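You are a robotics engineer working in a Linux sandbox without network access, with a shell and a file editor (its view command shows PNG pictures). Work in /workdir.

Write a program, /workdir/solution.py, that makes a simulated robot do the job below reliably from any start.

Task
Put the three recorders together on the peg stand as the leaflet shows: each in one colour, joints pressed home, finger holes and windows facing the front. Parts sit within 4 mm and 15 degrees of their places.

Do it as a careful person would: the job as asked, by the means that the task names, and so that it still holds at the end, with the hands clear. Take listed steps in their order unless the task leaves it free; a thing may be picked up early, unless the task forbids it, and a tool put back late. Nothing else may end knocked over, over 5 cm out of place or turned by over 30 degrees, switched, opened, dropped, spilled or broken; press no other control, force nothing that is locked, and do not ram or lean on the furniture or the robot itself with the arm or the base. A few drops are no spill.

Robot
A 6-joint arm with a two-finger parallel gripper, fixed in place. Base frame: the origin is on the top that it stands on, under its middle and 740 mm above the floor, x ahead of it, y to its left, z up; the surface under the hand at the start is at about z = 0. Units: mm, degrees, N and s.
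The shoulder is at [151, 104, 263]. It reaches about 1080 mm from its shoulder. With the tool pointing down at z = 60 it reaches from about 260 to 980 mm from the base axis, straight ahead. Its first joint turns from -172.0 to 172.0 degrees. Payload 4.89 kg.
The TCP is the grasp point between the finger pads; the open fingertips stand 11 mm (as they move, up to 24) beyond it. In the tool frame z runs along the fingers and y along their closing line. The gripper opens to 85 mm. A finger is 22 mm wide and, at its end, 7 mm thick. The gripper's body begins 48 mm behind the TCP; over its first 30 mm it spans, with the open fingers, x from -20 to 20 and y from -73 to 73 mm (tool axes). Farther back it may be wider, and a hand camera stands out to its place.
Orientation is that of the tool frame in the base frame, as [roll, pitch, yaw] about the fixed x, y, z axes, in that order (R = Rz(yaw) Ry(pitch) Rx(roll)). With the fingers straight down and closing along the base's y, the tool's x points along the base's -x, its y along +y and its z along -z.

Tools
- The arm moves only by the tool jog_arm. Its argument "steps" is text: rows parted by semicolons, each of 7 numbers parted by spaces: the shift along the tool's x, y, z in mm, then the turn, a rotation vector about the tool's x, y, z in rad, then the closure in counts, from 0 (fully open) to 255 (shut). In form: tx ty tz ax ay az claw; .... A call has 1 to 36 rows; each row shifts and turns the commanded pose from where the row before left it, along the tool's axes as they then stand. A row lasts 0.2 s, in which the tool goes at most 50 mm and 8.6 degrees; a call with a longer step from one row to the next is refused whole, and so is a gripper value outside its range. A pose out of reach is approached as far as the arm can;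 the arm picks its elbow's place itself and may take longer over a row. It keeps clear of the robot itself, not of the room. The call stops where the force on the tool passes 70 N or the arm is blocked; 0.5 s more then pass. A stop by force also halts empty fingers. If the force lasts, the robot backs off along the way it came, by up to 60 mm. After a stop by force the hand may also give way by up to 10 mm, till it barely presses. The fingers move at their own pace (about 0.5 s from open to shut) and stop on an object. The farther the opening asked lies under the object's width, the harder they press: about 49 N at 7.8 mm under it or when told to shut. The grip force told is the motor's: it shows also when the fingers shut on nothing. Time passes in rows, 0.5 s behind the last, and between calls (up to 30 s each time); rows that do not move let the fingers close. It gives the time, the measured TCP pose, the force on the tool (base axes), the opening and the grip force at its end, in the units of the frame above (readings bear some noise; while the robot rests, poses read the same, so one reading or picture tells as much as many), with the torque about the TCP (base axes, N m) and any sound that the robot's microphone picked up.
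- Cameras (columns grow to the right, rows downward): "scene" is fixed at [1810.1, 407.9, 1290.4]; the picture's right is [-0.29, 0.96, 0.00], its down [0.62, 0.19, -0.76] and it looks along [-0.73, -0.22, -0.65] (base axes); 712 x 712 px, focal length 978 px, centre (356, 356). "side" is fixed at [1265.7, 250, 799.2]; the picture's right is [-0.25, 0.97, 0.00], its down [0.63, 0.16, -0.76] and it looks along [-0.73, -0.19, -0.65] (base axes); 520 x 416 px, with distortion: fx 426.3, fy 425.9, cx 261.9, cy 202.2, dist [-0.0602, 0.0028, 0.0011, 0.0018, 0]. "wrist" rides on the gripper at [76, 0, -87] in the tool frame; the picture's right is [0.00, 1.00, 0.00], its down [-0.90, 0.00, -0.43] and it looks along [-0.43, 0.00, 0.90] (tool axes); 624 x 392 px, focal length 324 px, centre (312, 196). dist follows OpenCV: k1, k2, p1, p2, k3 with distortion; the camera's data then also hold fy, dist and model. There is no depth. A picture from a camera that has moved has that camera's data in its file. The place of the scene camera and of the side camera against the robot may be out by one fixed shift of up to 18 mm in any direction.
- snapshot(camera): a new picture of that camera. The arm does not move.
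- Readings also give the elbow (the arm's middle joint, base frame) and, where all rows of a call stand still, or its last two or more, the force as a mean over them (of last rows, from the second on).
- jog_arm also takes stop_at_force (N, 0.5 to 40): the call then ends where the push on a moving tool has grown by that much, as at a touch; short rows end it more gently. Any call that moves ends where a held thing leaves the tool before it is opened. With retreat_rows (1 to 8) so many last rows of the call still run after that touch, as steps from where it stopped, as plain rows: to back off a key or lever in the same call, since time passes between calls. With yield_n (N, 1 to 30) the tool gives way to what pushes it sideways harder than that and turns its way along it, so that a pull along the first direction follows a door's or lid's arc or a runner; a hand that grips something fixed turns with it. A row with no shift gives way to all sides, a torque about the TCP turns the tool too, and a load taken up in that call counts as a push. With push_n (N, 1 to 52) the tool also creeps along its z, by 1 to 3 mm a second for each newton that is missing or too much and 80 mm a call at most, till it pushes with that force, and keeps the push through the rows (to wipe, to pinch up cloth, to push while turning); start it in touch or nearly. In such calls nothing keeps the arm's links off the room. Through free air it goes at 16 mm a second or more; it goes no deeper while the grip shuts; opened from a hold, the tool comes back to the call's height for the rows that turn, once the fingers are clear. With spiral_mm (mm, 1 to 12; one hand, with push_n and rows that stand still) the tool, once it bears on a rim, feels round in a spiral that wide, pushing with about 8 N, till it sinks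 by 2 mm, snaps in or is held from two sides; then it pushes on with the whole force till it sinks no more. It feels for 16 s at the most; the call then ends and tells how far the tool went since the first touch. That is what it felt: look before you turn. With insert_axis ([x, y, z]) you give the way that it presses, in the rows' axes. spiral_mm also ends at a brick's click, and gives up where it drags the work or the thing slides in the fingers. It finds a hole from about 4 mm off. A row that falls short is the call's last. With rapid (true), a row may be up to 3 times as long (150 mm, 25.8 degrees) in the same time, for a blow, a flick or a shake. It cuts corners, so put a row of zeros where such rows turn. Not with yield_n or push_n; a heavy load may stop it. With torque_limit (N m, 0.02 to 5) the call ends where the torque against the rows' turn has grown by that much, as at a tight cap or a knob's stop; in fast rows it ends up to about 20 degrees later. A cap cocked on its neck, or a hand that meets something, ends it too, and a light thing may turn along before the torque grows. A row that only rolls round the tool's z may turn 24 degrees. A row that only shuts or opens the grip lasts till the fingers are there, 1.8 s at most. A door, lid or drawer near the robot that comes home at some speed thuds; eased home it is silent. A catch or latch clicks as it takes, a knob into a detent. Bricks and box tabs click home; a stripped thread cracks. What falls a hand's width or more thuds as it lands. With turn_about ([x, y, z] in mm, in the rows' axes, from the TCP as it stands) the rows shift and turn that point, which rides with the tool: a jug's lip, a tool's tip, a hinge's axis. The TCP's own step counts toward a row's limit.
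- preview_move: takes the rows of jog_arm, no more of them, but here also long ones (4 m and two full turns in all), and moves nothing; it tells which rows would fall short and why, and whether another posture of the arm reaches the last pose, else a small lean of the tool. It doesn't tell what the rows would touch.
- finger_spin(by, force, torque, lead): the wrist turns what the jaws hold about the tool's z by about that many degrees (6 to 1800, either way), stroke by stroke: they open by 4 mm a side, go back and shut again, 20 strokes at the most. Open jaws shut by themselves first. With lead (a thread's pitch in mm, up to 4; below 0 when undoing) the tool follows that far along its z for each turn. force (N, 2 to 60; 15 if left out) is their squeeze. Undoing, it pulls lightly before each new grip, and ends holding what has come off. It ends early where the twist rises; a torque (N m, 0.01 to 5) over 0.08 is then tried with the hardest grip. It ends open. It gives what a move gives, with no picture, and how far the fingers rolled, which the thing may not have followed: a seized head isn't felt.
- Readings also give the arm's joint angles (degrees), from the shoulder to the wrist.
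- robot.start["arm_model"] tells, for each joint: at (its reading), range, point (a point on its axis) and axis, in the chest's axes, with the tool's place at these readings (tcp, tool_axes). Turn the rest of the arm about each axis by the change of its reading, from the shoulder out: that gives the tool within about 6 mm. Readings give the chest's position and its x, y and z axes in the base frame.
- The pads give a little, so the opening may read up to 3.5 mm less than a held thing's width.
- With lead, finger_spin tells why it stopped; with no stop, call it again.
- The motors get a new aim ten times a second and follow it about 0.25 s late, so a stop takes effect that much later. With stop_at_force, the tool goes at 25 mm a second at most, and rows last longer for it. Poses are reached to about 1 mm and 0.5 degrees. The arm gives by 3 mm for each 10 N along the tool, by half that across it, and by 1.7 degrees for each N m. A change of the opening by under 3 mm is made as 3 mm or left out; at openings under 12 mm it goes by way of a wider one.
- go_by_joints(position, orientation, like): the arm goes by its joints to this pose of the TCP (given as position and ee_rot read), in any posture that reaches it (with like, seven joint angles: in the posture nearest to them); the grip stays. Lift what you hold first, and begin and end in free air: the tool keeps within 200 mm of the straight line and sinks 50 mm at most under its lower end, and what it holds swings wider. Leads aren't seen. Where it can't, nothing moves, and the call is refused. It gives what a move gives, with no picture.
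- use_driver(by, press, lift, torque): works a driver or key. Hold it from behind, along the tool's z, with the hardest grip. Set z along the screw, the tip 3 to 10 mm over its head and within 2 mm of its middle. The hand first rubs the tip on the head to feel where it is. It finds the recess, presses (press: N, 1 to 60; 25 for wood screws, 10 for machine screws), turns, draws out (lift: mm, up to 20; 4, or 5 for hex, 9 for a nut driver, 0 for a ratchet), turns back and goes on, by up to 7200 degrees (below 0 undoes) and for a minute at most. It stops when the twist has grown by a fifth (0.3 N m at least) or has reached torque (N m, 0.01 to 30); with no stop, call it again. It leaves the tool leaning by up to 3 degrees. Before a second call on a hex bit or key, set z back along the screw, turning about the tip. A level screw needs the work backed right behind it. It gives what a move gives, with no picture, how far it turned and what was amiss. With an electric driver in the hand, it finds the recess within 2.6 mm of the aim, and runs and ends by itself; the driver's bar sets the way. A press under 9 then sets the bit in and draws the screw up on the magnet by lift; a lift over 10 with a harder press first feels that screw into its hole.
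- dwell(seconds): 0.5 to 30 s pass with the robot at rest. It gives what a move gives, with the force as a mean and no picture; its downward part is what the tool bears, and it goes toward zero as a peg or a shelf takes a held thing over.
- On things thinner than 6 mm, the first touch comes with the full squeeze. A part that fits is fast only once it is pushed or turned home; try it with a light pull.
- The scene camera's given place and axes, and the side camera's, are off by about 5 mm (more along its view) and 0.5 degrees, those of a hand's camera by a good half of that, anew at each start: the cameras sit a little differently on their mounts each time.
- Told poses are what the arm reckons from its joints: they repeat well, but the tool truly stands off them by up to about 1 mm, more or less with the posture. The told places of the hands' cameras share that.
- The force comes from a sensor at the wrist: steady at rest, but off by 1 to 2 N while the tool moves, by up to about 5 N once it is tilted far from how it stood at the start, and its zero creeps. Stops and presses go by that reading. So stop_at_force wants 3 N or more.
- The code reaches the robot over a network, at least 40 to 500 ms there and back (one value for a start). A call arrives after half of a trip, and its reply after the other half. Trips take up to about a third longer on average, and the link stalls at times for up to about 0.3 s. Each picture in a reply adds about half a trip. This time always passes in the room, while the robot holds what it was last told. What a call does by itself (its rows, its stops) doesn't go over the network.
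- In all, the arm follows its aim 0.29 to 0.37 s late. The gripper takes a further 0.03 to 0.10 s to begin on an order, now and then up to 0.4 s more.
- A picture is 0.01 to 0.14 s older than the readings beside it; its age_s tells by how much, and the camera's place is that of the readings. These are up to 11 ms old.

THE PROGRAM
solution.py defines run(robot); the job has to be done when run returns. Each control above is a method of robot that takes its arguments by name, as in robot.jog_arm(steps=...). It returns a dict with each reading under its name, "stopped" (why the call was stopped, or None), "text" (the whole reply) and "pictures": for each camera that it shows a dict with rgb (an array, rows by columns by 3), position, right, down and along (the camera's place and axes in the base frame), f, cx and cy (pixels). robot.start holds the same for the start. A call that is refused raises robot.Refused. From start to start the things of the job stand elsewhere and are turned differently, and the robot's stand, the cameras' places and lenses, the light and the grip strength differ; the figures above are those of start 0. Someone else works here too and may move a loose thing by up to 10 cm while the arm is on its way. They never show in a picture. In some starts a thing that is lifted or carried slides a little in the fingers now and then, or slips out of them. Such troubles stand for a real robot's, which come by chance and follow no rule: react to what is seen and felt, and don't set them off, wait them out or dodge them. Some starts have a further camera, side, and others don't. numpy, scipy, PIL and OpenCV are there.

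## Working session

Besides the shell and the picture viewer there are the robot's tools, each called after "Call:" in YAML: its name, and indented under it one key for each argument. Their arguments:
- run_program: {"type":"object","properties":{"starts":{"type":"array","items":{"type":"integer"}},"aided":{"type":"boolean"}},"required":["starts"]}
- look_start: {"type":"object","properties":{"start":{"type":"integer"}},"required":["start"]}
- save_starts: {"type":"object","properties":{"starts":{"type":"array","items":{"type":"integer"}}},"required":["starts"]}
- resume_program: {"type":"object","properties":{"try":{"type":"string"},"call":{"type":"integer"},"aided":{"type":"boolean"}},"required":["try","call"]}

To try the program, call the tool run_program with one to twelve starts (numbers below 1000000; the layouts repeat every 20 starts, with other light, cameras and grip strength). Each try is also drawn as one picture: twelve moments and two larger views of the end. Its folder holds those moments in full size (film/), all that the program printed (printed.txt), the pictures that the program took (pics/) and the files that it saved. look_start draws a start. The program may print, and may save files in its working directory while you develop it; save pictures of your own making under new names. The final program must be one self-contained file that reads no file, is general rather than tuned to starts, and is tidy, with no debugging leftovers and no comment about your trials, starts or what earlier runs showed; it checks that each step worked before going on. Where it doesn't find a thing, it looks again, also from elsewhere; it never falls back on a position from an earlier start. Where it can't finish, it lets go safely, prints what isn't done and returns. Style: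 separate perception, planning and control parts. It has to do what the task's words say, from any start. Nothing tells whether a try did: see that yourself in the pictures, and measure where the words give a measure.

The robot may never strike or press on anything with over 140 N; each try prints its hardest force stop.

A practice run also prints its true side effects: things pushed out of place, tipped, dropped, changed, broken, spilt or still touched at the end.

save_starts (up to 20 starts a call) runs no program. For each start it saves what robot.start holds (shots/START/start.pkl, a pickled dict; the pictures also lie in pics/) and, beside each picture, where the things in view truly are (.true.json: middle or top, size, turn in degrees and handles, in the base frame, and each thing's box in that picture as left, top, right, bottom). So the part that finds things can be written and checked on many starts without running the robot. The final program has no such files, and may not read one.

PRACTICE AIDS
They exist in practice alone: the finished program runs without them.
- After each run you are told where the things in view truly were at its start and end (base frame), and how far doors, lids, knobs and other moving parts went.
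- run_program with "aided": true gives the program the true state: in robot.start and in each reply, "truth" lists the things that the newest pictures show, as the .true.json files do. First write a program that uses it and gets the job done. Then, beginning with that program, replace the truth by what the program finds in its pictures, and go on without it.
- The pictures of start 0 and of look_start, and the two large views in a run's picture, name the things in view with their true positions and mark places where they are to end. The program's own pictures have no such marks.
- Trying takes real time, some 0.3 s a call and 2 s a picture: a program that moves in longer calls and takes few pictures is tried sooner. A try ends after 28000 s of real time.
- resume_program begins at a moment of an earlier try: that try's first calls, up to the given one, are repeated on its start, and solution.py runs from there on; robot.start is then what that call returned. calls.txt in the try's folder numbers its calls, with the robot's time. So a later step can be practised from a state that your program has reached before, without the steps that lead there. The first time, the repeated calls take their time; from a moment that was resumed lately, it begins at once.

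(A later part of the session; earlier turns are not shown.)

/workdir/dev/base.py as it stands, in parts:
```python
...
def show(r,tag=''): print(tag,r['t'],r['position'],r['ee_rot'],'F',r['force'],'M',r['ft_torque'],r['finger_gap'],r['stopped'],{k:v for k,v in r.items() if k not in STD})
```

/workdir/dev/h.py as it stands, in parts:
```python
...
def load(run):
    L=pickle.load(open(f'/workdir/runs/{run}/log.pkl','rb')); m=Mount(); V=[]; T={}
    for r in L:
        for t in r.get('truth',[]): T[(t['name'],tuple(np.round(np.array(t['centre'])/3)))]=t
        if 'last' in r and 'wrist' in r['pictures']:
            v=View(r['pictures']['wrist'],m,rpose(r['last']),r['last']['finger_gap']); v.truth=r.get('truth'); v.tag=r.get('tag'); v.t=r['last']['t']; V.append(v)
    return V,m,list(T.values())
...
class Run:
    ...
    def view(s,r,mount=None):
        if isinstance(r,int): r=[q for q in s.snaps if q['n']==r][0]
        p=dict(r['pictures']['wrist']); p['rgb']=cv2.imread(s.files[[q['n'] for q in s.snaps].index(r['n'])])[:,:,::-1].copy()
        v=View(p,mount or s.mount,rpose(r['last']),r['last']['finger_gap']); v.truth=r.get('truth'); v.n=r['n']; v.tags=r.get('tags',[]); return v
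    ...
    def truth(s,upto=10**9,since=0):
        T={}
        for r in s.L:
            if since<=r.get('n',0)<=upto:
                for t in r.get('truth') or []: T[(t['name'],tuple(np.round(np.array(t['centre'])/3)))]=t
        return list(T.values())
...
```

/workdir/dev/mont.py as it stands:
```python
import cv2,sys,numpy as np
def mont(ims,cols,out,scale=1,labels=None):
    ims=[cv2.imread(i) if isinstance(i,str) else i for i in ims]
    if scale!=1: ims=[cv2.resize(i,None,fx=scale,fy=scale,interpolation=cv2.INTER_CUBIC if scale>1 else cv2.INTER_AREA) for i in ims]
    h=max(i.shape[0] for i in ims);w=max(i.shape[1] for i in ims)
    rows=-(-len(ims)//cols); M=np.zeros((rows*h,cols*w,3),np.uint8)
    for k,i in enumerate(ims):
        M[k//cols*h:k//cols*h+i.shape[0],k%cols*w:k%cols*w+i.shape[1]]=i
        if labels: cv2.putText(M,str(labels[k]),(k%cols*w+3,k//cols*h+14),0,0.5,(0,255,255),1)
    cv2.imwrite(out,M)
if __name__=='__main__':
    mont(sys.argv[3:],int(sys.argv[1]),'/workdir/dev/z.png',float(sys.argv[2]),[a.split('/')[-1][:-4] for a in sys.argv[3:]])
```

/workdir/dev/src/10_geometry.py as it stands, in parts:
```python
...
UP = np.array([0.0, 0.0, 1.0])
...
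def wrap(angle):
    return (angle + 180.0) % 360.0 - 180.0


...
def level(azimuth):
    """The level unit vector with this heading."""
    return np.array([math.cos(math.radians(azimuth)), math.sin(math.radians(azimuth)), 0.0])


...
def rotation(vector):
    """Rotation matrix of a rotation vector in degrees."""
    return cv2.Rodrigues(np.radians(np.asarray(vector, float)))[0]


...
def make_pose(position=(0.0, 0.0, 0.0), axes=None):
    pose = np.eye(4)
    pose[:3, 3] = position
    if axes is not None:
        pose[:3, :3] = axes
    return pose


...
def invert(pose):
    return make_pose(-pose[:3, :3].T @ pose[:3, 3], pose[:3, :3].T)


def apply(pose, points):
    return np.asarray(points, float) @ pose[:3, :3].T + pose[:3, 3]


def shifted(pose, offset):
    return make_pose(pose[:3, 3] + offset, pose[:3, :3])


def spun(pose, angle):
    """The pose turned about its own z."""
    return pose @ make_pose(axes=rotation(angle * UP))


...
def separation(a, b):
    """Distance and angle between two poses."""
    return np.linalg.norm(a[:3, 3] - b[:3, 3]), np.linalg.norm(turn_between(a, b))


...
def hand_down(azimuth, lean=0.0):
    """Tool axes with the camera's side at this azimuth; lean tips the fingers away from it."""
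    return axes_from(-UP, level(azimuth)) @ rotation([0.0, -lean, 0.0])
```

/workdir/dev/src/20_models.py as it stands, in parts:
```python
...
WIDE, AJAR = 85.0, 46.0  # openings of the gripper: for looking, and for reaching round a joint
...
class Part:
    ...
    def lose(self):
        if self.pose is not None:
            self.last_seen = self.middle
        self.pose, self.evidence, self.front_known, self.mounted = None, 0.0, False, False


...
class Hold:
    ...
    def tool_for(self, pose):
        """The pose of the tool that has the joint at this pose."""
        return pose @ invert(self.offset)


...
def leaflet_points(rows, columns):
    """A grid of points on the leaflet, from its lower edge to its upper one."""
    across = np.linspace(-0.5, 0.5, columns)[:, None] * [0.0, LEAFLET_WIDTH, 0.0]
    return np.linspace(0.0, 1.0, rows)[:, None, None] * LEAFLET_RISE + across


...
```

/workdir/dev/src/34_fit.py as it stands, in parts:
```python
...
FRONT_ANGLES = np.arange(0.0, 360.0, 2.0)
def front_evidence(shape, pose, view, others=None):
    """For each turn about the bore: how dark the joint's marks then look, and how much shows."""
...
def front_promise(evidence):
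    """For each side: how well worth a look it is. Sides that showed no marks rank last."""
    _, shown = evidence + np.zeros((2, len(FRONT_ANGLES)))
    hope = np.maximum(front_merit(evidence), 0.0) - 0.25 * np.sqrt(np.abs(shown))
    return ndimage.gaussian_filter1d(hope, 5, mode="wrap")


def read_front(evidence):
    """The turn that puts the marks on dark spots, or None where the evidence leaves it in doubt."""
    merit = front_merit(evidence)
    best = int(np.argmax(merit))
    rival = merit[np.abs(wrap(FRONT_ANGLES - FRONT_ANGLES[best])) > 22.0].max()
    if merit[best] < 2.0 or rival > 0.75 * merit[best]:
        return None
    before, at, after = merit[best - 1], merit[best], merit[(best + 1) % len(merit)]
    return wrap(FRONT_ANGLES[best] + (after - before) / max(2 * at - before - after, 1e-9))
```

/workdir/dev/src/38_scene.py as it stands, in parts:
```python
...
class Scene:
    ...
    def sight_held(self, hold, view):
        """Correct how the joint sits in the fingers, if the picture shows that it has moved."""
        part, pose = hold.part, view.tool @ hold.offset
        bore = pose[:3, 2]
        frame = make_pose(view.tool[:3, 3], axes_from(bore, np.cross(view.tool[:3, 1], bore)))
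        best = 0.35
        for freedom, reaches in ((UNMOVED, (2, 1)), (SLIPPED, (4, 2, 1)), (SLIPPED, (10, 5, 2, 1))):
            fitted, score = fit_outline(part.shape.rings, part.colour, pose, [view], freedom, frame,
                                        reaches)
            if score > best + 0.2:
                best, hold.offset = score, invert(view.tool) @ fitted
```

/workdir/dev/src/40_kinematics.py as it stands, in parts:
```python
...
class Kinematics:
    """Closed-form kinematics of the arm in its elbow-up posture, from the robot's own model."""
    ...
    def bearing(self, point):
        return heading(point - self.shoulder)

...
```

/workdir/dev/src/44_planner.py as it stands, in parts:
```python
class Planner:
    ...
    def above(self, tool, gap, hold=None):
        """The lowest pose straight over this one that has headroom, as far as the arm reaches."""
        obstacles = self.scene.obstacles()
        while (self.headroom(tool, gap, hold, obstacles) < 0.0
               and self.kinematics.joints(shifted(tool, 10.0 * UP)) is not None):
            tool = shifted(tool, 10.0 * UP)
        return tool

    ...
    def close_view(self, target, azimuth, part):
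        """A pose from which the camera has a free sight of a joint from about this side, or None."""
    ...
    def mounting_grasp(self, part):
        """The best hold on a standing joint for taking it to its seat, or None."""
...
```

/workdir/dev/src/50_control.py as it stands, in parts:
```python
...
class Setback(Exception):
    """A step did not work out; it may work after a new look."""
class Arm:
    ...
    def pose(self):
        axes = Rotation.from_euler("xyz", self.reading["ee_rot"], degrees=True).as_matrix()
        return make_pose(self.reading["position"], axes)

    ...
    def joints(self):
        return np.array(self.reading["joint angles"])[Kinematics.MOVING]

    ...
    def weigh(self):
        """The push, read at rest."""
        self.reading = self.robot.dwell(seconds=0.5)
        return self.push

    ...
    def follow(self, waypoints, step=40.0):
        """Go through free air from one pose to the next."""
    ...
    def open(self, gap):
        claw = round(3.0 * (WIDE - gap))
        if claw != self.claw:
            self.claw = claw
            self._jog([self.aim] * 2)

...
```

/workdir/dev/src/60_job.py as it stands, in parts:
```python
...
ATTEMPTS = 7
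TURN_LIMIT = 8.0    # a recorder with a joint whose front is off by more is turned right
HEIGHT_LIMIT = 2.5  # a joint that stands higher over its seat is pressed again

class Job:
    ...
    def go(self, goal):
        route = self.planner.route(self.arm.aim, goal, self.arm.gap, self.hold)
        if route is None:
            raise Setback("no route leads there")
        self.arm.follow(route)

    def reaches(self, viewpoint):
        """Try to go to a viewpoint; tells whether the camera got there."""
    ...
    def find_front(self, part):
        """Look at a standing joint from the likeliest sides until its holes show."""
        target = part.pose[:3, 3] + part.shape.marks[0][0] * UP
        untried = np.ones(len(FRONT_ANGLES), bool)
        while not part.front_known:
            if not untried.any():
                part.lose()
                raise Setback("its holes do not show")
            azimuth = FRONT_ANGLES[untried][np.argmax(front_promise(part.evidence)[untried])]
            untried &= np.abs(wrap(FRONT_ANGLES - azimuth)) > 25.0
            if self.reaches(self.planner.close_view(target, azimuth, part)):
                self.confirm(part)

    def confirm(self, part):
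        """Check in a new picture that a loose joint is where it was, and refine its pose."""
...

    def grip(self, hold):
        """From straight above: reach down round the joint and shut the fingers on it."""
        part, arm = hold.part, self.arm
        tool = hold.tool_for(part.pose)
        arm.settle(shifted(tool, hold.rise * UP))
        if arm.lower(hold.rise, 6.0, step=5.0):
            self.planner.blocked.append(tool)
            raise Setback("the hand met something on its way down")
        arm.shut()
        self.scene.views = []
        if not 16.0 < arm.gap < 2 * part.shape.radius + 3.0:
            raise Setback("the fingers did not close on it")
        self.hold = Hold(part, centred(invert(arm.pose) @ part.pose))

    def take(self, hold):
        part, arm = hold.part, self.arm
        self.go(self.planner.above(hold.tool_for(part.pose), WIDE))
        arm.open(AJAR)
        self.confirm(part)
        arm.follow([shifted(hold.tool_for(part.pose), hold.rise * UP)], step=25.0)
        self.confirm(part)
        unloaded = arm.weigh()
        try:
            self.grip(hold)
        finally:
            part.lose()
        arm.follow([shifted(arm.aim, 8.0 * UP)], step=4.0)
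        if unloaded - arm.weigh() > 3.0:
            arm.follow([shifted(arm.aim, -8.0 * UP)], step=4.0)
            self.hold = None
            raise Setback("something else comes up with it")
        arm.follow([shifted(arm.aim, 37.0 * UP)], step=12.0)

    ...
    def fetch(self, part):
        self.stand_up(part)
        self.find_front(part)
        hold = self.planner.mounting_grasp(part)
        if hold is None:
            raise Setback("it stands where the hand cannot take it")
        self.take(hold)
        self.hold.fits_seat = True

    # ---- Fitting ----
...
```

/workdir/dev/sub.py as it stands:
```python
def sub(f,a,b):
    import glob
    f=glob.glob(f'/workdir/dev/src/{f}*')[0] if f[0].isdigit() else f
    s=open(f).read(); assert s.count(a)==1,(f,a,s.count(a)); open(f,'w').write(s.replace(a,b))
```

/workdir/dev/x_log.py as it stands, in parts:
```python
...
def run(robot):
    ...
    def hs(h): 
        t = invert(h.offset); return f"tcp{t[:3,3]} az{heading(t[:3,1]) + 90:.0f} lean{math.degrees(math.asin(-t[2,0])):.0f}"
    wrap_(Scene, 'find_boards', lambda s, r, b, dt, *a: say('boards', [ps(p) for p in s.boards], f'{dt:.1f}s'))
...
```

```bash
cd /workdir; cat dev/src/44_planner.py dev/src/50_control.py; cat dev/sub.py dev/l.sh dev/h.py
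```

```text
class Planner:
    """Chooses viewpoints, grasps and routes that keep the arm clear of the things on the table."""

    def __init__(self, kinematics, scene):
        self.kinematics, self.scene = kinematics, scene
        self.blocked = []  # poses of the tool on the way to which the arm met something

    # ---- Clearances ----

    def _body(self, tool, gap, hold=None):
        """Balls on the corners of the hand and in the joint that it holds."""
        corners = apply(tool, hand_corners(gap))
        load = [] if hold is None else [hold.part.shape.balls(tool @ hold.offset)]
        return np.vstack([np.pad(corners, ((0, 0), (0, 1)))] + load)

    def _hand_room(self, tool, boxes, balls):
        """The least gap between boxes that ride with the tool and any of these balls."""
        centres = apply(invert(tool), balls[:, :3])[:, None]
        outside = np.maximum(np.maximum(boxes[:, 0] - centres, centres - boxes[:, 1]), 0.0)
        return np.min(np.linalg.norm(outside, axis=2) - balls[:, 3:])

    def risk(self, tool, obstacles):
        """A cost for reaching straight down to this pose; infinite where the arm would touch."""
        joints, body = self.kinematics.joints(tool), self._body(tool, AJAR)
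        if joints is None or np.min(body[:, 2] - self.scene.ground(body[:, :3], 3.0)) < 2.5:
            return math.inf
        links = self.kinematics.link_balls(joints)
        swept = np.vstack([hand_boxes(AJAR), hand_boxes(34.0)[:4], hand_boxes(24.0)[:4]])
        room = min(self._hand_room(shifted(tool, rise * UP), swept, obstacles) for rise in (0, 15, 40))
        room = min(room, 0.5 * gaps_between(links, obstacles).min(),
                   0.5 * self.scene.leaflet_gap(np.vstack([body, links])))
        if room < 1.5:
            return math.inf
        failures = sum(np.all(np.less(separation(tool, pose), 20.0)) for pose in self.blocked)
        unseen = [max(0.0, 10.0 - self.scene.clearance(balls).min()) for balls in (body, links)]
        lowness = ramp(np.min(links[:, 2] - links[:, 3]), 200.0, 50.0)
        return (150.0 / min(room, 15.0) - 10.0 + 40.0 * failures
                + 0.4 * unseen[0] + (0.04 + 0.4 * lowness) * unseen[1])

    def headroom(self, tool, gap, hold, obstacles):
        """Below zero where this pose is not well above everything that is or may come near it."""
        joints, body = self.kinematics.joints(tool, spare=0.0), self._body(tool, gap, hold)
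        if joints is None:
            return -math.inf
        links = self.kinematics.link_balls(joints)
        near = cdist(body[:, :2], obstacles[:, :2]) < 100.0
        tops = np.max(near * (obstacles[:, 2] + obstacles[:, 3]), axis=1, initial=STAND_SIZE[2])
        return min(np.min(body[:, 2] - body[:, 3] - tops) - 20.0,
                   self.scene.clearance(body).min() - 10.0,
                   self.scene.leaflet_gap(np.vstack([body, links])) - 15.0,
                   np.min(gaps_between(links, obstacles), initial=99.0) - 15.0)

    # ---- Routes ----

    def above(self, tool, gap, hold=None):
        """The lowest pose straight over this one that has headroom, as far as the arm reaches."""
        obstacles = self.scene.obstacles()
        while (self.headroom(tool, gap, hold, obstacles) < 0.0
               and self.kinematics.joints(shifted(tool, 10.0 * UP)) is not None):
            tool = shifted(tool, 10.0 * UP)
        return tool

    def route(self, start, goal, gap, hold):
        """Poses that lead up, across at the lowest height that has headroom, and down."""
        obstacles, ends = self.scene.obstacles(), [start, goal]
        best, most = None, -math.inf
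        for height in np.arange(min(start[2, 3], goal[2, 3]), 600.0, 20.0):
            for i, pose in enumerate((start, goal)):
                raised = self.kinematics.within_reach(shifted(pose, (height - pose[2, 3]) * UP))
                if raised is not None and height > pose[2, 3]:
                    ends[i] = raised
            first, last = (self.kinematics.joints(pose, spare=-8.0) for pose in ends)
            if first is None or last is None:
                continue
            across = ends[:1] + self.kinematics.sweep(first, last)
            room = min(self.headroom(pose, gap, hold, obstacles) for pose in across[::-2] + ends[:1])
            if room > most + 5.0 or room >= 0.0:
                best, most = across + [goal], room
            if room >= 0.0:
                break
        return best

    # ---- Viewpoints ----

    def stations(self, first):
        """Places to look round: the given one, then others over the table, the nearest first."""
        bearing = self.kinematics.bearing(first)
        others = [self.kinematics.around(bearing + turn, radius, 0.0)
                  for turn in range(-70, 71, 35) for radius in (400.0, 720.0)]
        others.sort(key=lambda place: np.linalg.norm(place - first))
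        return [first] + [place for place in others if np.linalg.norm((place - first)[:2]) > 150.0]

    def ring(self, centre, height, offset, count=5):
        """Poses all round a place on the table, with the camera looking in."""
        bearing = self.kinematics.bearing(centre)
        poses = []
        for azimuth in bearing + 166.0 + np.linspace(-140.0, 140.0, count):
            wanted = make_pose(np.append(centre[:2], height) + offset * level(azimuth),
                               hand_down(azimuth))
            tries = (self.kinematics.within_reach(shifted(wanted, outward * level(bearing)))
                     for outward in (0, -40, 40, -80, 80, -120, 120, -180, 180))
            poses += itertools.islice((pose for pose in tries if pose is not None), 1)
        return poses

    def close_view(self, target, azimuth, part):
        """A pose from which the camera has a free sight of a joint from about this side, or None."""
        obstacles, others = self.scene.obstacles(), self.scene.joint_balls(part)
        others = others[np.linalg.norm(others[:, :2] - target[:2], axis=1) > 8.0] + [0, 0, 0, 6.0]
        ways = itertools.product((230, 280, 340, 420), (40, 50, 60), (0, 15, -15, 30, -30))
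        for distance, elevation, side in sorted(ways, key=lambda w: w[0] + 5 * w[1] + 3 * abs(w[2])):
            axes = hand_down(azimuth + side, 62.0 - elevation)
            eye = target + distance * (math.cos(math.radians(elevation)) * level(azimuth + side)
                                       + math.sin(math.radians(elevation)) * UP)
            tool = make_pose(eye - axes @ CAMERA, axes)
            if (self.kinematics.joints(tool) is not None and not hidden(target[None], eye, others)[0]
                    and self.headroom(tool, WIDE, None, obstacles) >= 0.0):
                return tool
        return None

    # ---- Grasps ----

    def mounting_grasp(self, part):
        """The best hold on a standing joint for taking it to its seat, or None."""
        obstacles, seat = self.scene.obstacles(part), self.scene.seat(part)
        own = [np.linalg.norm(obstacles[:, :2] - pose[:2, 3], axis=1) < 8.0
               for pose in (part.pose, seat)]
        obstacles = obstacles[~(own[0] | own[1])]
        best, least = None, math.inf
        for lean, azimuth in itertools.product((0, 12, -12, 24, -24, 36, -36), range(-180, 180, 6)):
            cost = abs(lean) * (0.3 if part.shape is FOOT else 0.8) + min(abs(azimuth), 60) / 15.0
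            if cost >= least:
                continue
            hold = Hold(part, invert(make_pose(part.shape.grip * UP, hand_down(azimuth, lean))))
            take, put = hold.tool_for(part.pose), hold.tool_for(seat)
            for tool, rise, price in ((take, 50, math.inf), (take, 150, 12.0), (put, 110, math.inf)):
                if self.kinematics.joints(shifted(tool, rise * UP)) is None:
                    cost += price
            for tool in (take, put):
                if cost < least:
                    cost += self.risk(tool, obstacles)
            if cost < least:
                best, least = hold, cost
        return best

    def _slanting_hold(self, part, pose, slant, side, place, roll=0.0, height=12.0):
        """A hold on a lying joint: the fingers cross its bore at this place and under this angle."""
        frame = spun(make_pose(pose[:3, 3], axes_from(pose[:3, 2], UP)), roll)
        tool = frame @ make_pose([height, 0.0, place + height / math.tan(math.radians(slant))],
                                 hand_down(90 - 90 * side, side * slant))
        return Hold(part, invert(tool) @ pose)

    def _lying_grasp(self, part, obstacles, slant, side):
        """The cost of the best hold with this slant on a lying joint, and that hold."""
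        length, own = part.shape.length, part.shape.balls(part.pose)
        best, least = None, math.inf
        for roll, height, place in itertools.product(
                (0, 8, -8, 16, -16), (12.0, 15.5, 19.0), np.arange(10.0, 0.75 * length, 4.0)):
            cost = (0.2 * abs(roll) + 0.25 * abs(slant - 45) + 0.2 * (height - 12.0) ** 2
                    + (side < 0) * 2.0 + 0.15 * abs(place - 0.45 * length))
            if cost >= least:
                continue
            hold = self._slanting_hold(part, part.pose, slant, side, place, roll, height)
            tool = hold.tool_for(part.pose)
            if (self._hand_room(tool, hand_boxes(AJAR), own) > 4.0
                    and self.kinematics.joints(shifted(tool, 120.0 * UP)) is not None):
                cost += self.risk(tool, obstacles)
                if cost < least:
                    best, least = hold, cost
        return least, best

    def _lying_grasps(self, part, obstacles):
        return sorted((self._lying_grasp(part, obstacles, slant, side)
                       for slant in (35, 45, 55, 70, 90, 105, 120) for side in (1, -1)),
                      key=lambda grasp: grasp[0])

    def gets_harder(self, part):
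        """Whether the growing recorders will be in the way of taking this lying joint."""
        now, later = (self._lying_grasps(part, obstacles)[0][0] for obstacles in
                      (self.scene.obstacles(part), self.scene.last_obstacles(part)))
        return now + 10.0 < later

    def righting_grasp(self, part):
        """A hold on a lying joint for standing it up, else for laying it elsewhere; or None."""
        grasps = self._lying_grasps(part, self.scene.obstacles(part))
        for cost, hold in grasps:
            if cost < grasps[0][0] + 20.0 and self.standing_place(hold, part.middle) is not None:
                return hold
        return grasps[0][1]

    # ---- Places to leave a joint ----

    def _place(self, hold, then, rest, near):
        """A resting pose on the bare table that suits this hold and the next one, or None."""
        if apply(hold.tool_for(rest), hand_corners(AJAR))[:, 2].min() < 2.5:
            return None
        obstacles = self.scene.obstacles(hold.part)
        later = np.vstack([obstacles, self.scene.last_obstacles(hold.part)])
        wanted = 70.0 if rest[2, 2] > 0.9 else 50.0 + 0.5 * hold.part.shape.length
        places = []
        for place, room in self.scene.space.bare_places(0.65 * wanted):
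            room = min(room, cdist(place[None, :2], obstacles[:, :2]).min() - 25.0)
            if room > 0.65 * wanted and self.scene.ground(place, 0.6 * wanted) == 0.0:
                radius = np.linalg.norm((place - self.kinematics.shoulder)[:2])
                places.append((0.02 * np.linalg.norm((place - near)[:2]) + 0.4 * max(0, wanted - room)
                               + 0.05 * max(0, abs(radius - 570) - 130), place))
        best, least = None, 40.0
        for detour, place in sorted(places, key=lambda item: item[0]):
            for turn in range(0, 360, 20) if detour + 1.0 < least else ():
                pose, cost = spun(make_pose(place), turn) @ rest, detour
                for tool, things in ((hold.tool_for(pose), obstacles), (then.tool_for(pose), later)):
                    usable = cost < least and self.kinematics.joints(shifted(tool, 150.0 * UP)) is not None
                    cost += self.risk(tool, things) if usable else math.inf
                if cost < least:
                    best, least = pose, cost
        return best

    def standing_place(self, hold, near):
        from_above = Hold(hold.part, invert(make_pose(hold.part.shape.grip * UP, hand_down(0.0))))
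        return self._place(hold, from_above, np.eye(4), near)

    def lying_place(self, hold, near):
        """Where to lay the held joint so that a slanting hold can then stand it up, or None."""
        shape, fingers = hold.part.shape, hold.offset[2, :3]
        axes = axes_from(level(0.0), UP) @ axes_from(UP, 0.01 * level(0.0) - fingers).T
        rest = make_pose([-0.5 * shape.length, 0.0, shape.radius + 2.0], axes)
        slanting = self._slanting_hold(hold.part, rest, 45, 1, 0.5 * shape.length, height=15.0)
        return self._place(hold, slanting, rest, near)


# ======================================================================================
# Control
# ======================================================================================


class Setback(Exception):
    """A step did not work out; it may work after a new look."""


class Arm:
    """Moves the tool through poses and keeps the newest readings."""

    STIFFNESS = 2.3  # N for each mm that the aim lies beyond a rigid thing

    def __init__(self, robot):
        self.robot, self.reading = robot, robot.start
        self.aim, self.claw = self.pose, 0
        self.snapped = False  # a snap has been heard since the fingers last shut

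    @property
    def pose(self):
        axes = Rotation.from_euler("xyz", self.reading["ee_rot"], degrees=True).as_matrix()
        return make_pose(self.reading["position"], axes)

    @property
    def joints(self):
        return np.array(self.reading["joint angles"])[Kinematics.MOVING]

    @property
    def gap(self):
        return float(self.reading["finger_gap"])

    @property
    def push(self):
        """The force with which the tool bears down, plus the sensor's drift."""
        return float(self.reading["force"][2])

    @property
    def holding(self):
        return self.claw == 255 and self.gap > 10.0

    def weigh(self):
        """The push, read at rest."""
        self.reading = self.robot.dwell(seconds=0.5)
        return self.push

    def picture(self):
        return self.robot.snapshot(camera="wrist")["pictures"]["wrist"]

    def _jog(self, poses, **options):
        """One row to each pose; tells whether all were run without a stop."""
        for first in range(0, len(poses), 36):
            batch = poses[first:first + 36]
            steps = [np.append((invert(a) @ b)[:3, 3], np.radians(turn_between(a, b)))
                     for a, b in zip([self.aim] + batch, batch)]
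            rows = [" ".join(f"{value:.5f}" for value in step) + f" {self.claw}" for step in steps]
            self.reading = self.robot.jog_arm(steps="; ".join(rows), **options)
            self.snapped |= "snap" in str(self.reading.get("heard"))
            if self.reading["stopped"]:
                self.aim = self.pose
                return False
            self.aim = batch[-1]
        return True

    def follow(self, waypoints, step=40.0):
        """Go through free air from one pose to the next."""
        poses = []
        for waypoint in waypoints:
            poses += line(poses[-1] if poses else self.aim, waypoint, step)
        if not self._jog(poses + poses[-1:]):
            raise Setback(f"the arm was stopped ({self.reading['stopped']})")
        distance, angle = separation(self.pose, self.aim)
        if distance > 2.5 or angle > 1.0:
            self.aim = self.pose
        if distance > 15.0 or angle > 5.0:
            raise Setback("the arm fell short of its aim")

    def settle(self, goal):
        """Go straight to a pose in free air, and make up for what the arm stays off it sideways."""
        self.follow([goal], step=25.0)
        for _ in range(3):
            if np.linalg.norm((self.pose - goal)[:2, 3]) < 0.5 and separation(self.pose, goal)[1] < 0.3:
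                break
            self.aim = self.pose
            self.follow([goal])

    def lower(self, depth, force, step=2.0):
        """Go down until the push has grown by this force; tells whether it did."""
        return not self._jog(line(self.aim, shifted(self.aim, -depth * UP), step),
                             stop_at_force=force)

    def bear_down(self, depth):
        """Lower the aim while the tool is in touch (or raise it, for a depth below zero)."""
        poses = line(self.aim, shifted(self.aim, -depth * UP), 4.0)
        self._jog(poses + poses[-1:])

    def ease_off(self, unloaded):
        """Raise the aim until the tool barely bears down; it never pulls."""
        for _ in range(4):
            if self.push - unloaded > 5.0:
                self.bear_down((2.5 + unloaded - self.push) / (1.25 * self.STIFFNESS))

    def feel_for_hole(self):
        """With the held joint on a rim: feel round until it sinks."""
        self.reading = self.robot.jog_arm(steps=f"0 0 0 0 0 0 {self.claw}", push_n=9.0, spiral_mm=5.0,
                                          insert_axis=(-self.pose[2, :3]).tolist())
        self.aim = self.pose

    def open(self, gap):
        claw = round(3.0 * (WIDE - gap))
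        if claw != self.claw:
            self.claw = claw
            self._jog([self.aim] * 2)

    def shut(self):
        self.claw, self.snapped = 255, False
        self._jog([self.aim] * 2)


def sub(f,a,b):
    import glob
    f=glob.glob(f'/workdir/dev/src/{f}*')[0] if f[0].isdigit() else f
    s=open(f).read(); assert s.count(a)==1,(f,a,s.count(a)); open(f,'w').write(s.replace(a,b))
#!/bin/bash
# usage: l.sh pattern run...
p=$1; shift
for r in "$@"; do echo "== $r"; grep -E "$p" /workdir/runs/${r#runs/}/log.txt | sed -e 's/ joint//' -e 's/  */ /g' -e 's/\[ /[/g' -e 's/<run_path>.//' | cut -c1-${W:-150}; done
import sys,glob,pickle,time; sys.path.insert(0,'/workdir/dev')
from mont import mont
for f in sorted(glob.glob('/workdir/dev/src/*.py')): exec(compile(open(f).read(),f,'exec'))
def rpose(r): return make_pose(r['position'],Rotation.from_euler('xyz',r['ee_rot'],degrees=True).as_matrix())
def load(run):
    L=pickle.load(open(f'/workdir/runs/{run}/log.pkl','rb')); m=Mount(); V=[]; T={}
    for r in L:
        for t in r.get('truth',[]): T[(t['name'],tuple(np.round(np.array(t['centre'])/3)))]=t
        if 'last' in r and 'wrist' in r['pictures']:
            v=View(r['pictures']['wrist'],m,rpose(r['last']),r['last']['finger_gap']); v.truth=r.get('truth'); v.tag=r.get('tag'); v.t=r['last']['t']; V.append(v)
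    return V,m,list(T.values())
def tparts(T):
    out=[]
    for t in T:
        for s in SHAPES:
            if s.name+' joint' in t['name']:
                out.append((s,make_pose(np.array(t['centre'])-s.length/2*UP,rotation((t['yaw']-90)*UP)) if t['tilt']<10 else None,t))
    return out
SURV=[f'006_start{s}' for s in (1,2,3,4,5,7,8,9,10,11)]
def calib(V,m):
    tr=StandTracker(m); n=[tr.update(v) for v in V]; return tr,n
def draw(v,items,scale=3,crop=None,pad=14):
    im=cv2.resize(v.rgb[:,:,::-1],None,fx=scale,fy=scale,interpolation=cv2.INTER_CUBIC); al=[]
    for rings,pose in items:
        p,n=outline(rings,pose,v,150); px=v.project(apply(pose,p)); al.append(px)
        for q in px: cv2.circle(im,tuple(np.round(((q+.5)*scale-.5)*4).astype(int).tolist()),3,(0,255,0),-1,shift=2)
    if crop:
        a=np.vstack(al[:1])
        if len(a)<10: return None
        c=(a.min(0)+a.max(0))/2; r=np.ptp(a,axis=0).max()/2+pad
        im=cv2.resize(cv2.getRectSubPix(im,(int(2*r*scale),)*2,tuple(((c+.5)*scale).tolist())),(crop,crop),interpolation=cv2.INTER_AREA)
    return im
def tcolour(s,p,V): return max(COLOURS,key=lambda c:sum(sample(v.tint[c],v.project(apply(p,s.spine(10)))).sum()*(0.5 if c=='ivory' else 1) for v in V))
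def wballs(s,p):
    return s.balls(p)
np.set_printoptions(precision=2,suppress=True,linewidth=220)
def report(S,T):
    o=[]
    for p in S.parts:
        tag=p.colour[0]+p.shape.name[0]
        if p.pose is None: o.append(tag+' MISSING'); continue
        c=[t for s,_,t in tparts(T) if s is p.shape]
        t=min(c,key=lambda t:np.linalg.norm(p.middle-t['centre'])); d=np.linalg.norm(p.middle-t['centre'])
        o.append(f"{tag}{'' if p.upright else 'L'} {d:.1f}"+(' WRONG' if d>8 else '')+(f" y{wrap(heading(p.pose[:3,0])-t['yaw']+90):.0f}{'' if p.front_known else '?'}" if p.upright and (p.front_known or p.shape is HEAD) else ''))
    for b in S.boards:
        c=[t for t in T if 'board' in t['name']]
        if c:
            t=min(c,key=lambda t:np.linalg.norm(b[:2,3]-t['centre'][:2])); o.append(f"B {np.linalg.norm(b[:2,3]-t['centre'][:2]):.1f}/{wrap(2*(heading(b[:3,0])-t['yaw']))/2:.1f}")
    t=[t for t in T if t['name']=='leaflet']
    if t and S.leaflet is not None:
        p=make_pose([*t[-1]['centre'][:2],0],rotation((t[-1]['yaw']-90)*UP))@make_pose([96.5,0,0]); o.append('L %.0f/%.0f'%separation(p,S.leaflet))
    return '|'.join(o)
def hmap(S):
    sp=S.space; solid=~(sp.free|sp.free[0])
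    im=cv2.applyColorMap((solid.sum(0)*14).astype(np.uint8),cv2.COLORMAP_TURBO)
    for p,_ in sp.bare_places(70): im[tuple(sp.grid.cells(p).round().astype(int))]=255
    for b in S.obstacles(): im[tuple(sp.grid.cells(b).round().astype(int))]=(255,0,255)
    return im
class Run:
    def __init__(s,name):
        s.name=name; s.dir=f'/workdir/runs/{name}'; s.L=pickle.load(open(s.dir+'/log.pkl','rb')); s.K=Kinematics(s.L[0])
        s.snaps=[r for r in s.L[1:] if r['call']=='snapshot']; s.files=sorted(glob.glob(s.dir+'/pics/*_wrist.png'))[1:]
        s.mount=Mount(); e=open(s.dir+'/log.txt').read().strip().split('[')[-1].strip(']'); s.mount.set_error(np.array(e.split(),float))
    def view(s,r,mount=None):
        if isinstance(r,int): r=[q for q in s.snaps if q['n']==r][0]
        p=dict(r['pictures']['wrist']); p['rgb']=cv2.imread(s.files[[q['n'] for q in s.snaps].index(r['n'])])[:,:,::-1].copy()
        v=View(p,mount or s.mount,rpose(r['last']),r['last']['finger_gap']); v.truth=r.get('truth'); v.n=r['n']; v.tags=r.get('tags',[]); return v
    def tagged(s,kind): return [(r['n'],t) for r in s.L[1:] for t in r.get('tags',[]) if t['kind']==kind]
    def truth(s,upto=10**9,since=0):
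        T={}
        for r in s.L:
            if since<=r.get('n',0)<=upto:
                for t in r.get('truth') or []: T[(t['name'],tuple(np.round(np.array(t['centre'])/3)))]=t
        return list(T.values())
    def scene(s,tag):
        S=Scene(); S.mount=s.mount
        for p,q in zip(S.parts,tag['parts']): p.pose=q[0] if isinstance(q,tuple) else q
        S.boards=list(tag.get('boards') or s.tagged('find')[1][1]['boards']); return S
def saved_scene(s):
    lf,st,b,P,sp,start,T=pickle.load(open(f'/workdir/dev/sc_{s}.pkl','rb')); S=Scene(); S.leaflet=lf; S.stand.pose=st; S.boards=b
    for p,q in zip(S.parts,P): p.pose=q
    S.space=FreeSpace.__new__(FreeSpace); S.space.__dict__.update(sp); S.space.grid=Grid(st[:3,3],750.,10.)
    return S,Planner(Kinematics(start),S),T
```

```bash
cd /workdir; export OMP_NUM_THREADS=1 OPENBLAS_NUM_THREADS=1; cat dev/b_held2.py; ls runs | tail -20; python dev/b_held2.py runs/013_* 2>&1 | tail -40
```

```text
exec(open('/workdir/dev/h.py').read())
def one(name):
    R=Run(name); o=name[3:]
    for n,t in R.tagged('held'):
        v=R.view(n); S=Scene(); p=S.parts[t['part']]; pose=v.tool@centred(t['guess'])
        if pose[2,2]<.9: continue
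        m=apply(pose,p.shape.length/2*UP); tt=min([x for x in v.truth if p.shape.name in x['name']],key=lambda x:np.linalg.norm(x['centre']-m))
        e=front_evidence(p.shape,pose,v); f=read_front(e); tr=wrap(tt['yaw']-90-heading(pose[:3,0])); az=heading(apply(invert(pose),v.position))
        if f is not None: o+=f" |{p.colour[0]+p.shape.name[0]} y{t['guess'][1,3]:.1f}"+('' if f is None else f' E{wrap(f-tr):.0f}')
    return o
if __name__=='__main__':
    import multiprocessing as mp; cv2.setNumThreads(1)
    for l in mp.Pool(2).imap(one,[a.split('/')[-1] for a in sys.argv[1:]]): print(l)
009_start7
010_start0
011_start1
011_start10
011_start11
011_start12
011_start14
011_start2
011_start3
011_start4
011_start5
011_start7
011_start8
011_start9
012_start13
012_start2
013_start23
013_start24
013_start29
013_start30
_start23 |im y-1.0 E2 |bm y0.9 E-0 |ih y-1.1 E1 |bh y0.4 E2
_start24 |rf y-0.0 E-0 |rf y0.0 E-2 |rm y0.6 E2 |im y0.2 E2 |bm y-0.4 E1 |rh y0.4 E2 |bh y-0.1 E1 |ih y-0.0 E1
_start29 |rf y0.1 E3 |if y-0.0 E1 |bf y0.8 E1 |rm y-0.1 E0 |im y0.8 E-0 |bm y0.0 E0 |bh y-1.1 E1 |rh y-0.6 E-1
_start30 |rf y-0.6 E4 |im y-1.4 E2 |bm y-0.7 E3 |rh y-0.7 E2 |ih y-0.1 E1 |bh y0.8 E1
```

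```bash
cd /workdir/dev; cat > e.py <<'EOF'
from sub import sub
sub('/workdir/dev/x_log.py',"math.asin(-t[2,0])","math.asin(max(-1, min(1, -t[2,0])))")
sub('44','''        ways = itertools.product((230, 280, 340, 420), (40, 50, 60), (0, 15, -15, 30, -30))
        for distance, elevation, side in sorted(ways, key=lambda w: w[0] + 5 * w[1] + 3 * abs(w[2])):
            axes = hand_down(azimuth + side, 62.0 - elevation)
''','''        ways = itertools.product((230, 280, 340, 420), (40, 50, 60), (0, 15, -15, 30, -30), (0, 15))
        for distance, elevation, side, tip in sorted(ways, key=lambda way: np.abs(way) @ (1, 5, 3, 2)):
            axes = hand_down(azimuth + side, 62.0 - elevation - tip)
''')
sub('34','''def read_front(evidence):''','''def read_front(evidence, least=2.0):''')
sub('34','''    if merit[best] < 2.0 or rival''','''    if merit[best] < least or rival''')
sub('38','''                best, hold.offset = score, invert(view.tool) @ fitted
''','''                best, hold.offset = score, invert(view.tool) @ fitted
        turn = read_front(front_evidence(part.shape, view.tool @ hold.offset, view), least=3.5)
        if turn is not None and abs(turn) < 30.0:
            hold.offset = spun(hold.offset, turn)
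''')
sub('60','''        """Look at a standing joint from the likeliest sides until its holes show."""
''','''        """Look at a standing joint from the likeliest sides; tells whether its holes showed."""
''')
sub('60','''            if not untried.any():
                part.lose()
                raise Setback("its holes do not show")
            azimuth = FRONT_ANGLES[untried][np.argmax(front_promise(part.evidence)[untried])]
            untried &= np.abs(wrap(FRONT_ANGLES - azimuth)) > 25.0
            if self.reaches(self.planner.close_view(target, azimuth, part)):
                self.confirm(part)
''','''            promise = front_promise(part.evidence)
            if not untried.any():
                part.pose = spun(make_pose(part.pose[:3, 3]), FRONT_ANGLES[np.argmax(promise)])
                return False
            azimuth = FRONT_ANGLES[untried][np.argmax(promise[untried])]
            untried &= np.abs(wrap(FRONT_ANGLES - azimuth)) > 25.0
            if self.reaches(self.planner.close_view(target, azimuth, part)):
                self.confirm(part)
        return True
''')
sub('60','''        self.go(self.planner.above(hold.tool_for(part.pose), WIDE))
        arm.open(AJAR)
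        self.confirm(part)
        arm.follow([shifted(hold.tool_for(part.pose), hold.rise * UP)], step=25.0)
        self.confirm(part)
        unloaded = arm.weigh()
''','''        self.approach(hold)
        unloaded = arm.weigh()
''')
sub('60','''    def grip(self, hold):
''','''    def approach(self, hold):
        """Bring the open fingers over a loose joint, with a look from high up and one from near."""
        part, planned = hold.part, hold.part.pose
        self.go(self.planner.above(hold.tool_for(planned), WIDE))
        self.arm.open(AJAR)
        for _ in range(2):
            self.confirm(part)
            if separation(part.pose, planned)[1] > 15.0:
                raise Setback("it is turned otherwise than it seemed")
            self.arm.follow([shifted(hold.tool_for(part.pose), hold.rise * UP)], step=25.0)

    def grip(self, hold):
''')
sub('60','''        self.find_front(part)
        hold = self.planner.mounting_grasp(part)
''','''        front_known = self.find_front(part)
        hold = self.planner.mounting_grasp(part)
''')
sub('60','''        self.hold.fits_seat = True
''','''        if not front_known:
            raise Setback("it has to stand elsewhere for its holes to show")
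        self.hold.fits_seat = True
''')
sub('60','TURN_LIMIT = 8.0 ','TURN_LIMIT = 9.0 ')
sub('60','HEIGHT_LIMIT = 2.5','HEIGHT_LIMIT = 3.0')
EOF
python e.py; cd ..; W=170 dev/l.sh 'lower|bear_down|feel_for|mounted|held' 013_start30 | head -70
```

```text
== 013_start30
[50 t136] lower [43. 6.] False F [-0.1 0.7 0.3] gap46.0 [-0.5 0.2 0.2] 
[57 t153] held red foot None s[9.3 8.8 9. ] dots3 [-0. 0. -0.] [-0. -0. -0.] ERR[-0. 0.6 -0.6] y2 T1 -> ERR[-0. 0.6 -0.6] y2 T1
[62 t162] lower [32. 4.] True F [0.6 0.3 0.7] gap27.6 short70.1 
[63 t165] lower [70.1 25. ] False F [0.5 6. 13.6] gap27.6 short5.2 
[64 t166] bear_down [3.] None F [0.1 5.6 13.5] gap27.6 short2.3 
[65 t168] bear_down [3.] None F [0.1 6.1 14.3] gap27.6 short-0.2 
[66 t169] bear_down [3.] None F [-0.7 7.4 21.6] gap27.6 short-0.3 
[67 t170] bear_down [-6.7] None F [2. 3.2 4.9] gap27.6 short-0.3 
[68 t171] bear_down [-0.9] None F [2.3 2.3 2.4] gap27.6 short-0.3 
[72 t178] mounted red foot [-0.3 -0.7 -1. ] turn -2.9 s0.93 ERR[-1. 1.4 0. ] y2 T0
[84 t198] lower [43. 6.] False F [0.2 0.5 1. ] gap46.0 [-0.1 0.3 -0.2] 
[91 t215] held ivory foot None s[8.9 8.7 8.9] dots1 [-0. -0.1 -0. ] [0. -0. 0.] ERR[-0.1 1.3 0.2] y0 T0 -> ERR[-0.2 1.3 0.2] y0 T0
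[93 t220] lower [32. 4.] True F [-0.2 -0.2 1.1] gap27.2 short70.8 
[94 t224] lower [70.8 25. ] False F [1.5 3. 17.1] gap27.2 short7.3 
[95 t225] bear_down [3.] None F [0.7 4.3 17.1] gap27.2 short3.7 
[96 t226] bear_down [3.] None F [1.9 2.9 17.7] gap27.2 short1.4 
[97 t227] bear_down [3.] None F [1.2 4.1 23.8] gap27.2 short0.3 
[98 t229] bear_down [-7.5] None F [4. -0.7 5.8] gap27.2 short0.3 
[99 t230] bear_down [-1.3] None F [4.8 -2. 0.6] gap27.2 short0.3 
[103 t238] mounted ivory foot [0.7 -0. 0.3] turn 0.3 s0.95 ERR[-0.9 1.5 0. ] y0 T0
[118 t270] lower [43. 6.] False F [1. -0.1 -0.3] gap45.6 [0.5 0.2 -0.1] 
[125 t286] held blue foot None s[8.3 8.2 8.3] dots1 [0. 0.1 0. ] [-0. -0. 0.] ERR[-0.4 -0.8 -0.1] y-2 T1 -> ERR[-0.4 -0.7 -0.1] y-2 T1
[130 t294] lower [32. 4.] True F [0.2 -0.5 0.5] gap27.2 short70.3 
[131 t298] lower [70.3 25. ] False F [0.9 -0.5 9.1] gap27.2 short3.6 
[132 t299] bear_down [3.] None F [1.3 -0.4 9. ] gap27.2 short0.7 
[133 t301] bear_down [3.] None F [0.3 1.7 15.6] gap27.2 short0.1 
[134 t302] bear_down [3.] None F [-1.6 4.7 25.4] gap27.2 short0.1 
[135 t303] bear_down [-8.] None F [2.1 -1.8 1.5] gap27.2 short0.1 
[140 t315] mounted blue foot [-0.1 -0.1 -0.7] turn 2.3 s0.92 ERR[-0.7 0.6 0. ] y-1 T0
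[153 t355] lower [81. 6.] False F [0.5 0.4 0.9] gap45.6 [0.5 -0.4 -1. ] 
[160 t373] held red middle None s[9.5 9.6 9.7] dots1 [-0. 0.1 0. ] [-0. -0. 0.] ERR[-1.1 1.5 0. ] y-4 T0 -> ERR[-1. 1.5 0. ] y-4 T0
[162 t379] lower [45. 4.] True F [0.2 0.3 1.3] gap22.4 short11.6 
[163 t380] lower [11.6 25. ] False F [-1.4 2.4 10.3] gap22.4 short5.3 
[164 t381] bear_down [3.] None F [-2.4 2.2 15.7] gap22.4 short4.8 
[165 t382] bear_down [3.] None F [-2.3 3.2 20.1] gap22.4 short3.9 
[166 t384] bear_down [3.] None F [-1.9 4. 18.5] gap22.4 short-0.1 snap 
[167 t385] bear_down [-5.4] None F [-1.1 2.3 6.5] gap22.4 short-0.1 
[168 t386] bear_down [-1.2] None F [-0.6 1.9 4.2] gap22.4 short-0.1 
[172 t396] mounted red foot [0.9 -0.2 1. ] turn -1.9 s0.90 ERR[-1. 1.4 0. ] y3 T0
[174 t398] mounted red middle [-2.1 -1. -0.8] turn -0.2 s0.90 ERR[-1. 1.4 0. ] y-4 T0
[185 t420] lower [81. 6.] False F [0.1 0.3 0.4] gap46.4 [-0.2 -1. -1. ] 
[191 t432] held ivory middle None s[9.6 9.2 9.3] dots3 [-0. 0.1 -0. ] [-0. -0. 0.] ERR[-0.4 1.5 -0. ] y-1 T1 -> ERR[-0.4 1.4 -0. ] y-1 T1
[194 t441] lower [45. 4.] True F [0. 0. 1.] gap23.2 short11.1 
[195 t442] lower [11.1 25. ] False F [-0.3 2.8 13. ] gap23.2 short5.2 
[196 t443] bear_down [3.] None F [-1. 3.3 19. ] gap23.2 short4.3 
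[197 t444] bear_down [3.] None F [-1. 4.1 23.4] gap23.2 short3.6 
[198 t445] bear_down [3.] None F [-1.2 3.7 21.4] gap23.2 short-0.6 snap 
[199 t447] bear_down [-6.6] None F [-0.1 1.3 5.6] gap23.2 short-0.6 
[200 t448] bear_down [-1.1] None F [2. 1.9 3.2] gap23.2 short-0.6 
[204 t457] mounted ivory foot [1.5 0.5 1.9] turn -0.6 s0.99 ERR[-0.8 1.5 0. ] y1 T0
[206 t459] mounted ivory middle [-0.6 -0.4 -0.1] turn -1.0 s0.91 ERR[-0.8 1.5 0. ] y-1 T0
[217 t482] lower [81. 6.] False F [0.2 0.3 0.2] gap46.0 [0.1 -0.2 -0.8] 
[224 t501] held blue middle None s[10. 9.8 10. ] dots3 [-0. -0. -0.] [-0. -0. 0.] ERR[-0.7 0.9 -0.4] y0 T1 -> ERR[-0.7 0.9 -0.4] y0 T1
[229 t512] lower [45. 4.] True F [0.3 0.2 0.1] gap23.2 short11.0 
[230 t513] lower [11. 25.] False F [-0.2 1.2 12.2] gap23.2 short4.5 
[231 t514] bear_down [3.] None F [-0.3 1.2 7.8] gap23.2 short-0.2 snap 
[232 t516] bear_down [-2.4] None F [0.2 0.1 3.2] gap23.2 short0.0 
[236 t525] mounted blue foot [0.8 0.5 1.1] turn 1.4 s0.96 ERR[-0.7 0.7 0. ] y-1 T0
[238 t527] mounted blue middle [-1.7 -0.6 -1.5] turn -1.2 s0.91 ERR[-0.7 0.7 0. ] y1 T0
[251 t562] lower [81. 6.] False F [-0.2 0.1 0.9] gap46.0 [0.4 -0.4 -0.6] 
[257 t574] held red head None s[6.9 8. 8.3] dots3 [0. -0. 0.] [0. 0. -0.] ERR[0.2 1.4 0.2] y1 T0 -> ERR[0.2 1.4 0.2] y1 T0
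[260 t580] lower [32. 4.] True F [0.1 0.2 1.2] gap30.4 short12.0 
[261 t582] lower [12. 25.] False F [0.5 0. 10. ] gap30.4 short5.5 
[262 t583] bear_down [3.] None F [0. 0.7 15.8] gap30.4 short5.2 
[263 t584] bear_down [3.] None F [-0.2 1. 21.4] gap30.4 short4.6 
[264 t585] bear_down [3.] None F [-0.1 1.3 25.9] gap30.8 short4.1 
[265 t586] bear_down [3.] None F [0. 0.6 22.2] gap30.8 short-0.8 snap 
[266 t588] bear_down [-7.] None F [0.6 0.4 8.1] gap30.4 short-0.7 
[267 t589] bear_down [-2.1] None F [0.8 -0.1 3.6] gap30.4 short-0.7 
```

```bash
cd /workdir; export OMP_NUM_THREADS=1 OPENBLAS_NUM_THREADS=1; head -20 dev/t.py; ls shots | head -30; ls shots/6 shots/6/pics; python - <<'EOF'
import json,glob
for f in glob.glob('/workdir/shots/6/pics/*scene*.true.json')+glob.glob('/workdir/shots/6/*scene*.true.json'):
    d=json.load(open(f)); 
    for t in (d if isinstance(d,list) else d.get('things',d)): print(t)
EOF
```

```text
import json,glob
def truth(s):
    T={}
    for f in glob.glob(f'/workdir/shots/{s}/pics/*.true.json'):
        for t in json.load(open(f))['things']:
            T[(t['name'],tuple(t.get('centre',t.get('top',[]))))]=t
    return [T[k] for k in sorted(T)]
if __name__=='__main__':
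  for s in range(20):
    print('--',s)
    o=[]
    for t in truth(s):
        n=t['name'].replace('recorder ','').replace(' joint','')
        o.append(f"{n}{[int(x) for x in t['centre']]}y{t['yaw']:.0f}"+(f" T{t['tilt']} z{t['foot_top_z']} {[(k,v) for k,v in t.items() if k not in ('name','centre','size','yaw','tilt','foot_top_z','box')]}" if t['tilt'] else ''))
    print('; '.join(o).replace(', ',','))
0
1
10
11
12
13
14
15
16
17
18
19
2
3
4
5
6
7
8
9
shots/6:
pics
start.pkl

shots/6/pics:
000_scene.json
000_scene.png
000_scene.true.json
000_side.json
000_side.png
000_side.true.json
000_wrist.json
000_wrist.png
000_wrist.true.json
{'name': 'recorder peg stand', 'centre': [538.0, 161.0, 49.0], 'size': [290.0, 110.0, 98.0], 'yaw': 26.0, 'tilt': 0, 'foot_top_z': [0.0, 98.0], 'box': [157, 379, 375, 479]}
{'name': 'recorder foot joint', 'centre': [718.0, 302.0, 43.0], 'size': [30.0, 30.0, 62.0], 'yaw': -179.0, 'tilt': 0, 'foot_top_z': [12.0, 74.0], 'box': [383, 379, 402, 422]}
{'name': 'recorder foot joint', 'centre': [481.0, -113.0, 43.0], 'size': [30.0, 30.0, 62.0], 'yaw': 108.0, 'tilt': 0, 'foot_top_z': [12.0, 74.0], 'box': [153, 472, 184, 538]}
{'name': 'recorder foot joint', 'centre': [528.0, -61.0, 43.0], 'size': [30.0, 30.0, 62.0], 'yaw': 13.0, 'tilt': 0, 'foot_top_z': [12.0, 74.0], 'box': [218, 456, 238, 518]}
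{'name': 'recorder middle joint', 'centre': [488.0, -215.0, 96.0], 'size': [24.0, 24.0, 168.0], 'yaw': 78.0, 'tilt': 0, 'foot_top_z': [12.0, 180.0], 'box': [121, 404, 156, 585]}
{'name': 'recorder head joint', 'centre': [582.0, -111.0, 76.0], 'size': [31.0, 31.0, 128.0], 'yaw': 98.0, 'tilt': 0, 'foot_top_z': [12.0, 140.0], 'box': [248, 415, 280, 540]}
{'name': 'recorder middle joint', 'centre': [867.0, 357.0, 96.0], 'size': [24.0, 24.0, 168.0], 'yaw': 101.0, 'tilt': 0, 'foot_top_z': [12.0, 180.0], 'box': [476, 310, 493, 412]}
{'name': 'recorder head joint', 'centre': [788.0, 242.0, 76.0], 'size': [31.0, 31.0, 128.0], 'yaw': 81.0, 'tilt': 0, 'foot_top_z': [12.0, 140.0], 'box': [429, 349, 451, 435]}
{'name': 'recorder middle joint', 'centre': [535.0, -163.0, 96.0], 'size': [24.0, 24.0, 168.0], 'yaw': -7.0, 'tilt': 0, 'foot_top_z': [12.0, 180.0], 'box': [190, 390, 220, 559]}
{'name': 'recorder head joint', 'centre': [766.0, 341.0, 76.0], 'size': [31.0, 31.0, 128.0], 'yaw': 16.0, 'tilt': 0, 'foot_top_z': [12.0, 140.0], 'box': [413, 337, 433, 415]}
{'name': 'leaflet', 'centre': [313.0, 270.0, 133.0], 'size': [420.0, 193.0, 265.0], 'yaw': 46.0, 'tilt': 0, 'foot_top_z': [0.0, 265.0], 'box': [0, 251, 280, 477]}
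{'name': 'patch chart', 'centre': [123.0, 457.0, 170.0], 'size': [420.0, 193.0, 340.0], 'yaw': -135.0, 'tilt': 0, 'foot_top_z': [0.0, 340.0], 'box': [0, 206, 180, 421]}
{'name': 'drying board', 'centre': [797.0, 320.0, 21.0], 'size': [190.0, 125.0, 42.0], 'yaw': 56.0, 'tilt': 0, 'foot_top_z': [0.0, 42.0], 'box': [376, 400, 502, 446]}
```

```bash
cd /workdir; export OMP_NUM_THREADS=1 OPENBLAS_NUM_THREADS=1; cat > dev/b_sh.py <<'EOF'
exec(open('/workdir/dev/h.py').read())
from t import truth
for s in range(20):
    st=pickle.load(open(f'/workdir/shots/{s}/start.pkl','rb')); K=Kinematics(st); T=truth(s)
    need=[K.joints(make_pose([*t['centre'][:2],150],hand_down(180+K.bearing(np.array(t['centre'])))),spare=-50) for t in T if 'joint' in t['name']]
    need=sorted(round(q[0]) for q in need if q is not None)
    o=f"{s}: q1 start {st['joint angles'][0]:.0f} need {need[:3]}..{need[-1]}"
    for t in T:
        if t['name'] in('leaflet','patch chart') or t['foot_top_z'][1]>200:
            p=make_pose([*t['centre'][:2],0],rotation((t['yaw']-90)*UP))@make_pose([96.5,0,0])
            pts=apply(p,leaflet_points(60,80).reshape(-1,3)*[1,1,t['size'][2]/265])
            qs=np.arange(-110,61,1); d=np.array([np.linalg.norm(pts-(np.append(K.shoulder[:2],263)+158*level(q+90)),axis=1).min()-60 for q in qs])
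            if d.min()<10: o+=f" | {t['name']} touch {qs[d<0][[0,-1]] if d.min()<0 else ''} min {d.min():.0f}"
    print(o)
EOF
python dev/b_sh.py
```

```text
0: q1 start -41 need [-54, -43, -40]..24
1: q1 start -52 need [-79, -77, -75]..-21
2: q1 start -70 need [-79, -78, -75]..-18
3: q1 start -13 need [-54, -46, -43]..21
4: q1 start -36 need [-75, -73, -71]..-38
5: q1 start -17 need [-53, -44, -42]..6
6: q1 start 18 need [-43, -34, -33]..16 | leaflet touch [-47  -3] min -47
7: q1 start 25 need [-55, -47, -45]..8 | patch chart touch  min 2
8: q1 start 22 need [-65, -54, -50]..24
9: q1 start 29 need [-50, -41, -36]..13 | leaflet touch [-21  -4] min -7
10: q1 start -96 need [-73, -71, -68]..-20
11: q1 start -21 need [-27, -27, -24]..26 | leaflet touch [-110 -104] min -13
12: q1 start 19 need [-52, -47, -42]..15 | patch chart touch  min 2
13: q1 start 30 need [-50, -38, -33]..8 | leaflet touch [-71 -24] min -57 | patch chart touch  min 2
14: q1 start -34 need [-60, -48, -43]..15
15: q1 start -56 need [-75, -73, -72]..-22
16: q1 start -99 need [-77, -75, -72]..-22
17: q1 start -20 need [-49, -48, -41]..3
18: q1 start -43 need [-34, -25, -23]..21
19: q1 start 23 need [-43, -36, -35]..11 | leaflet touch [-63 -48] min -6 | patch chart touch [-26   2] min -18
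```

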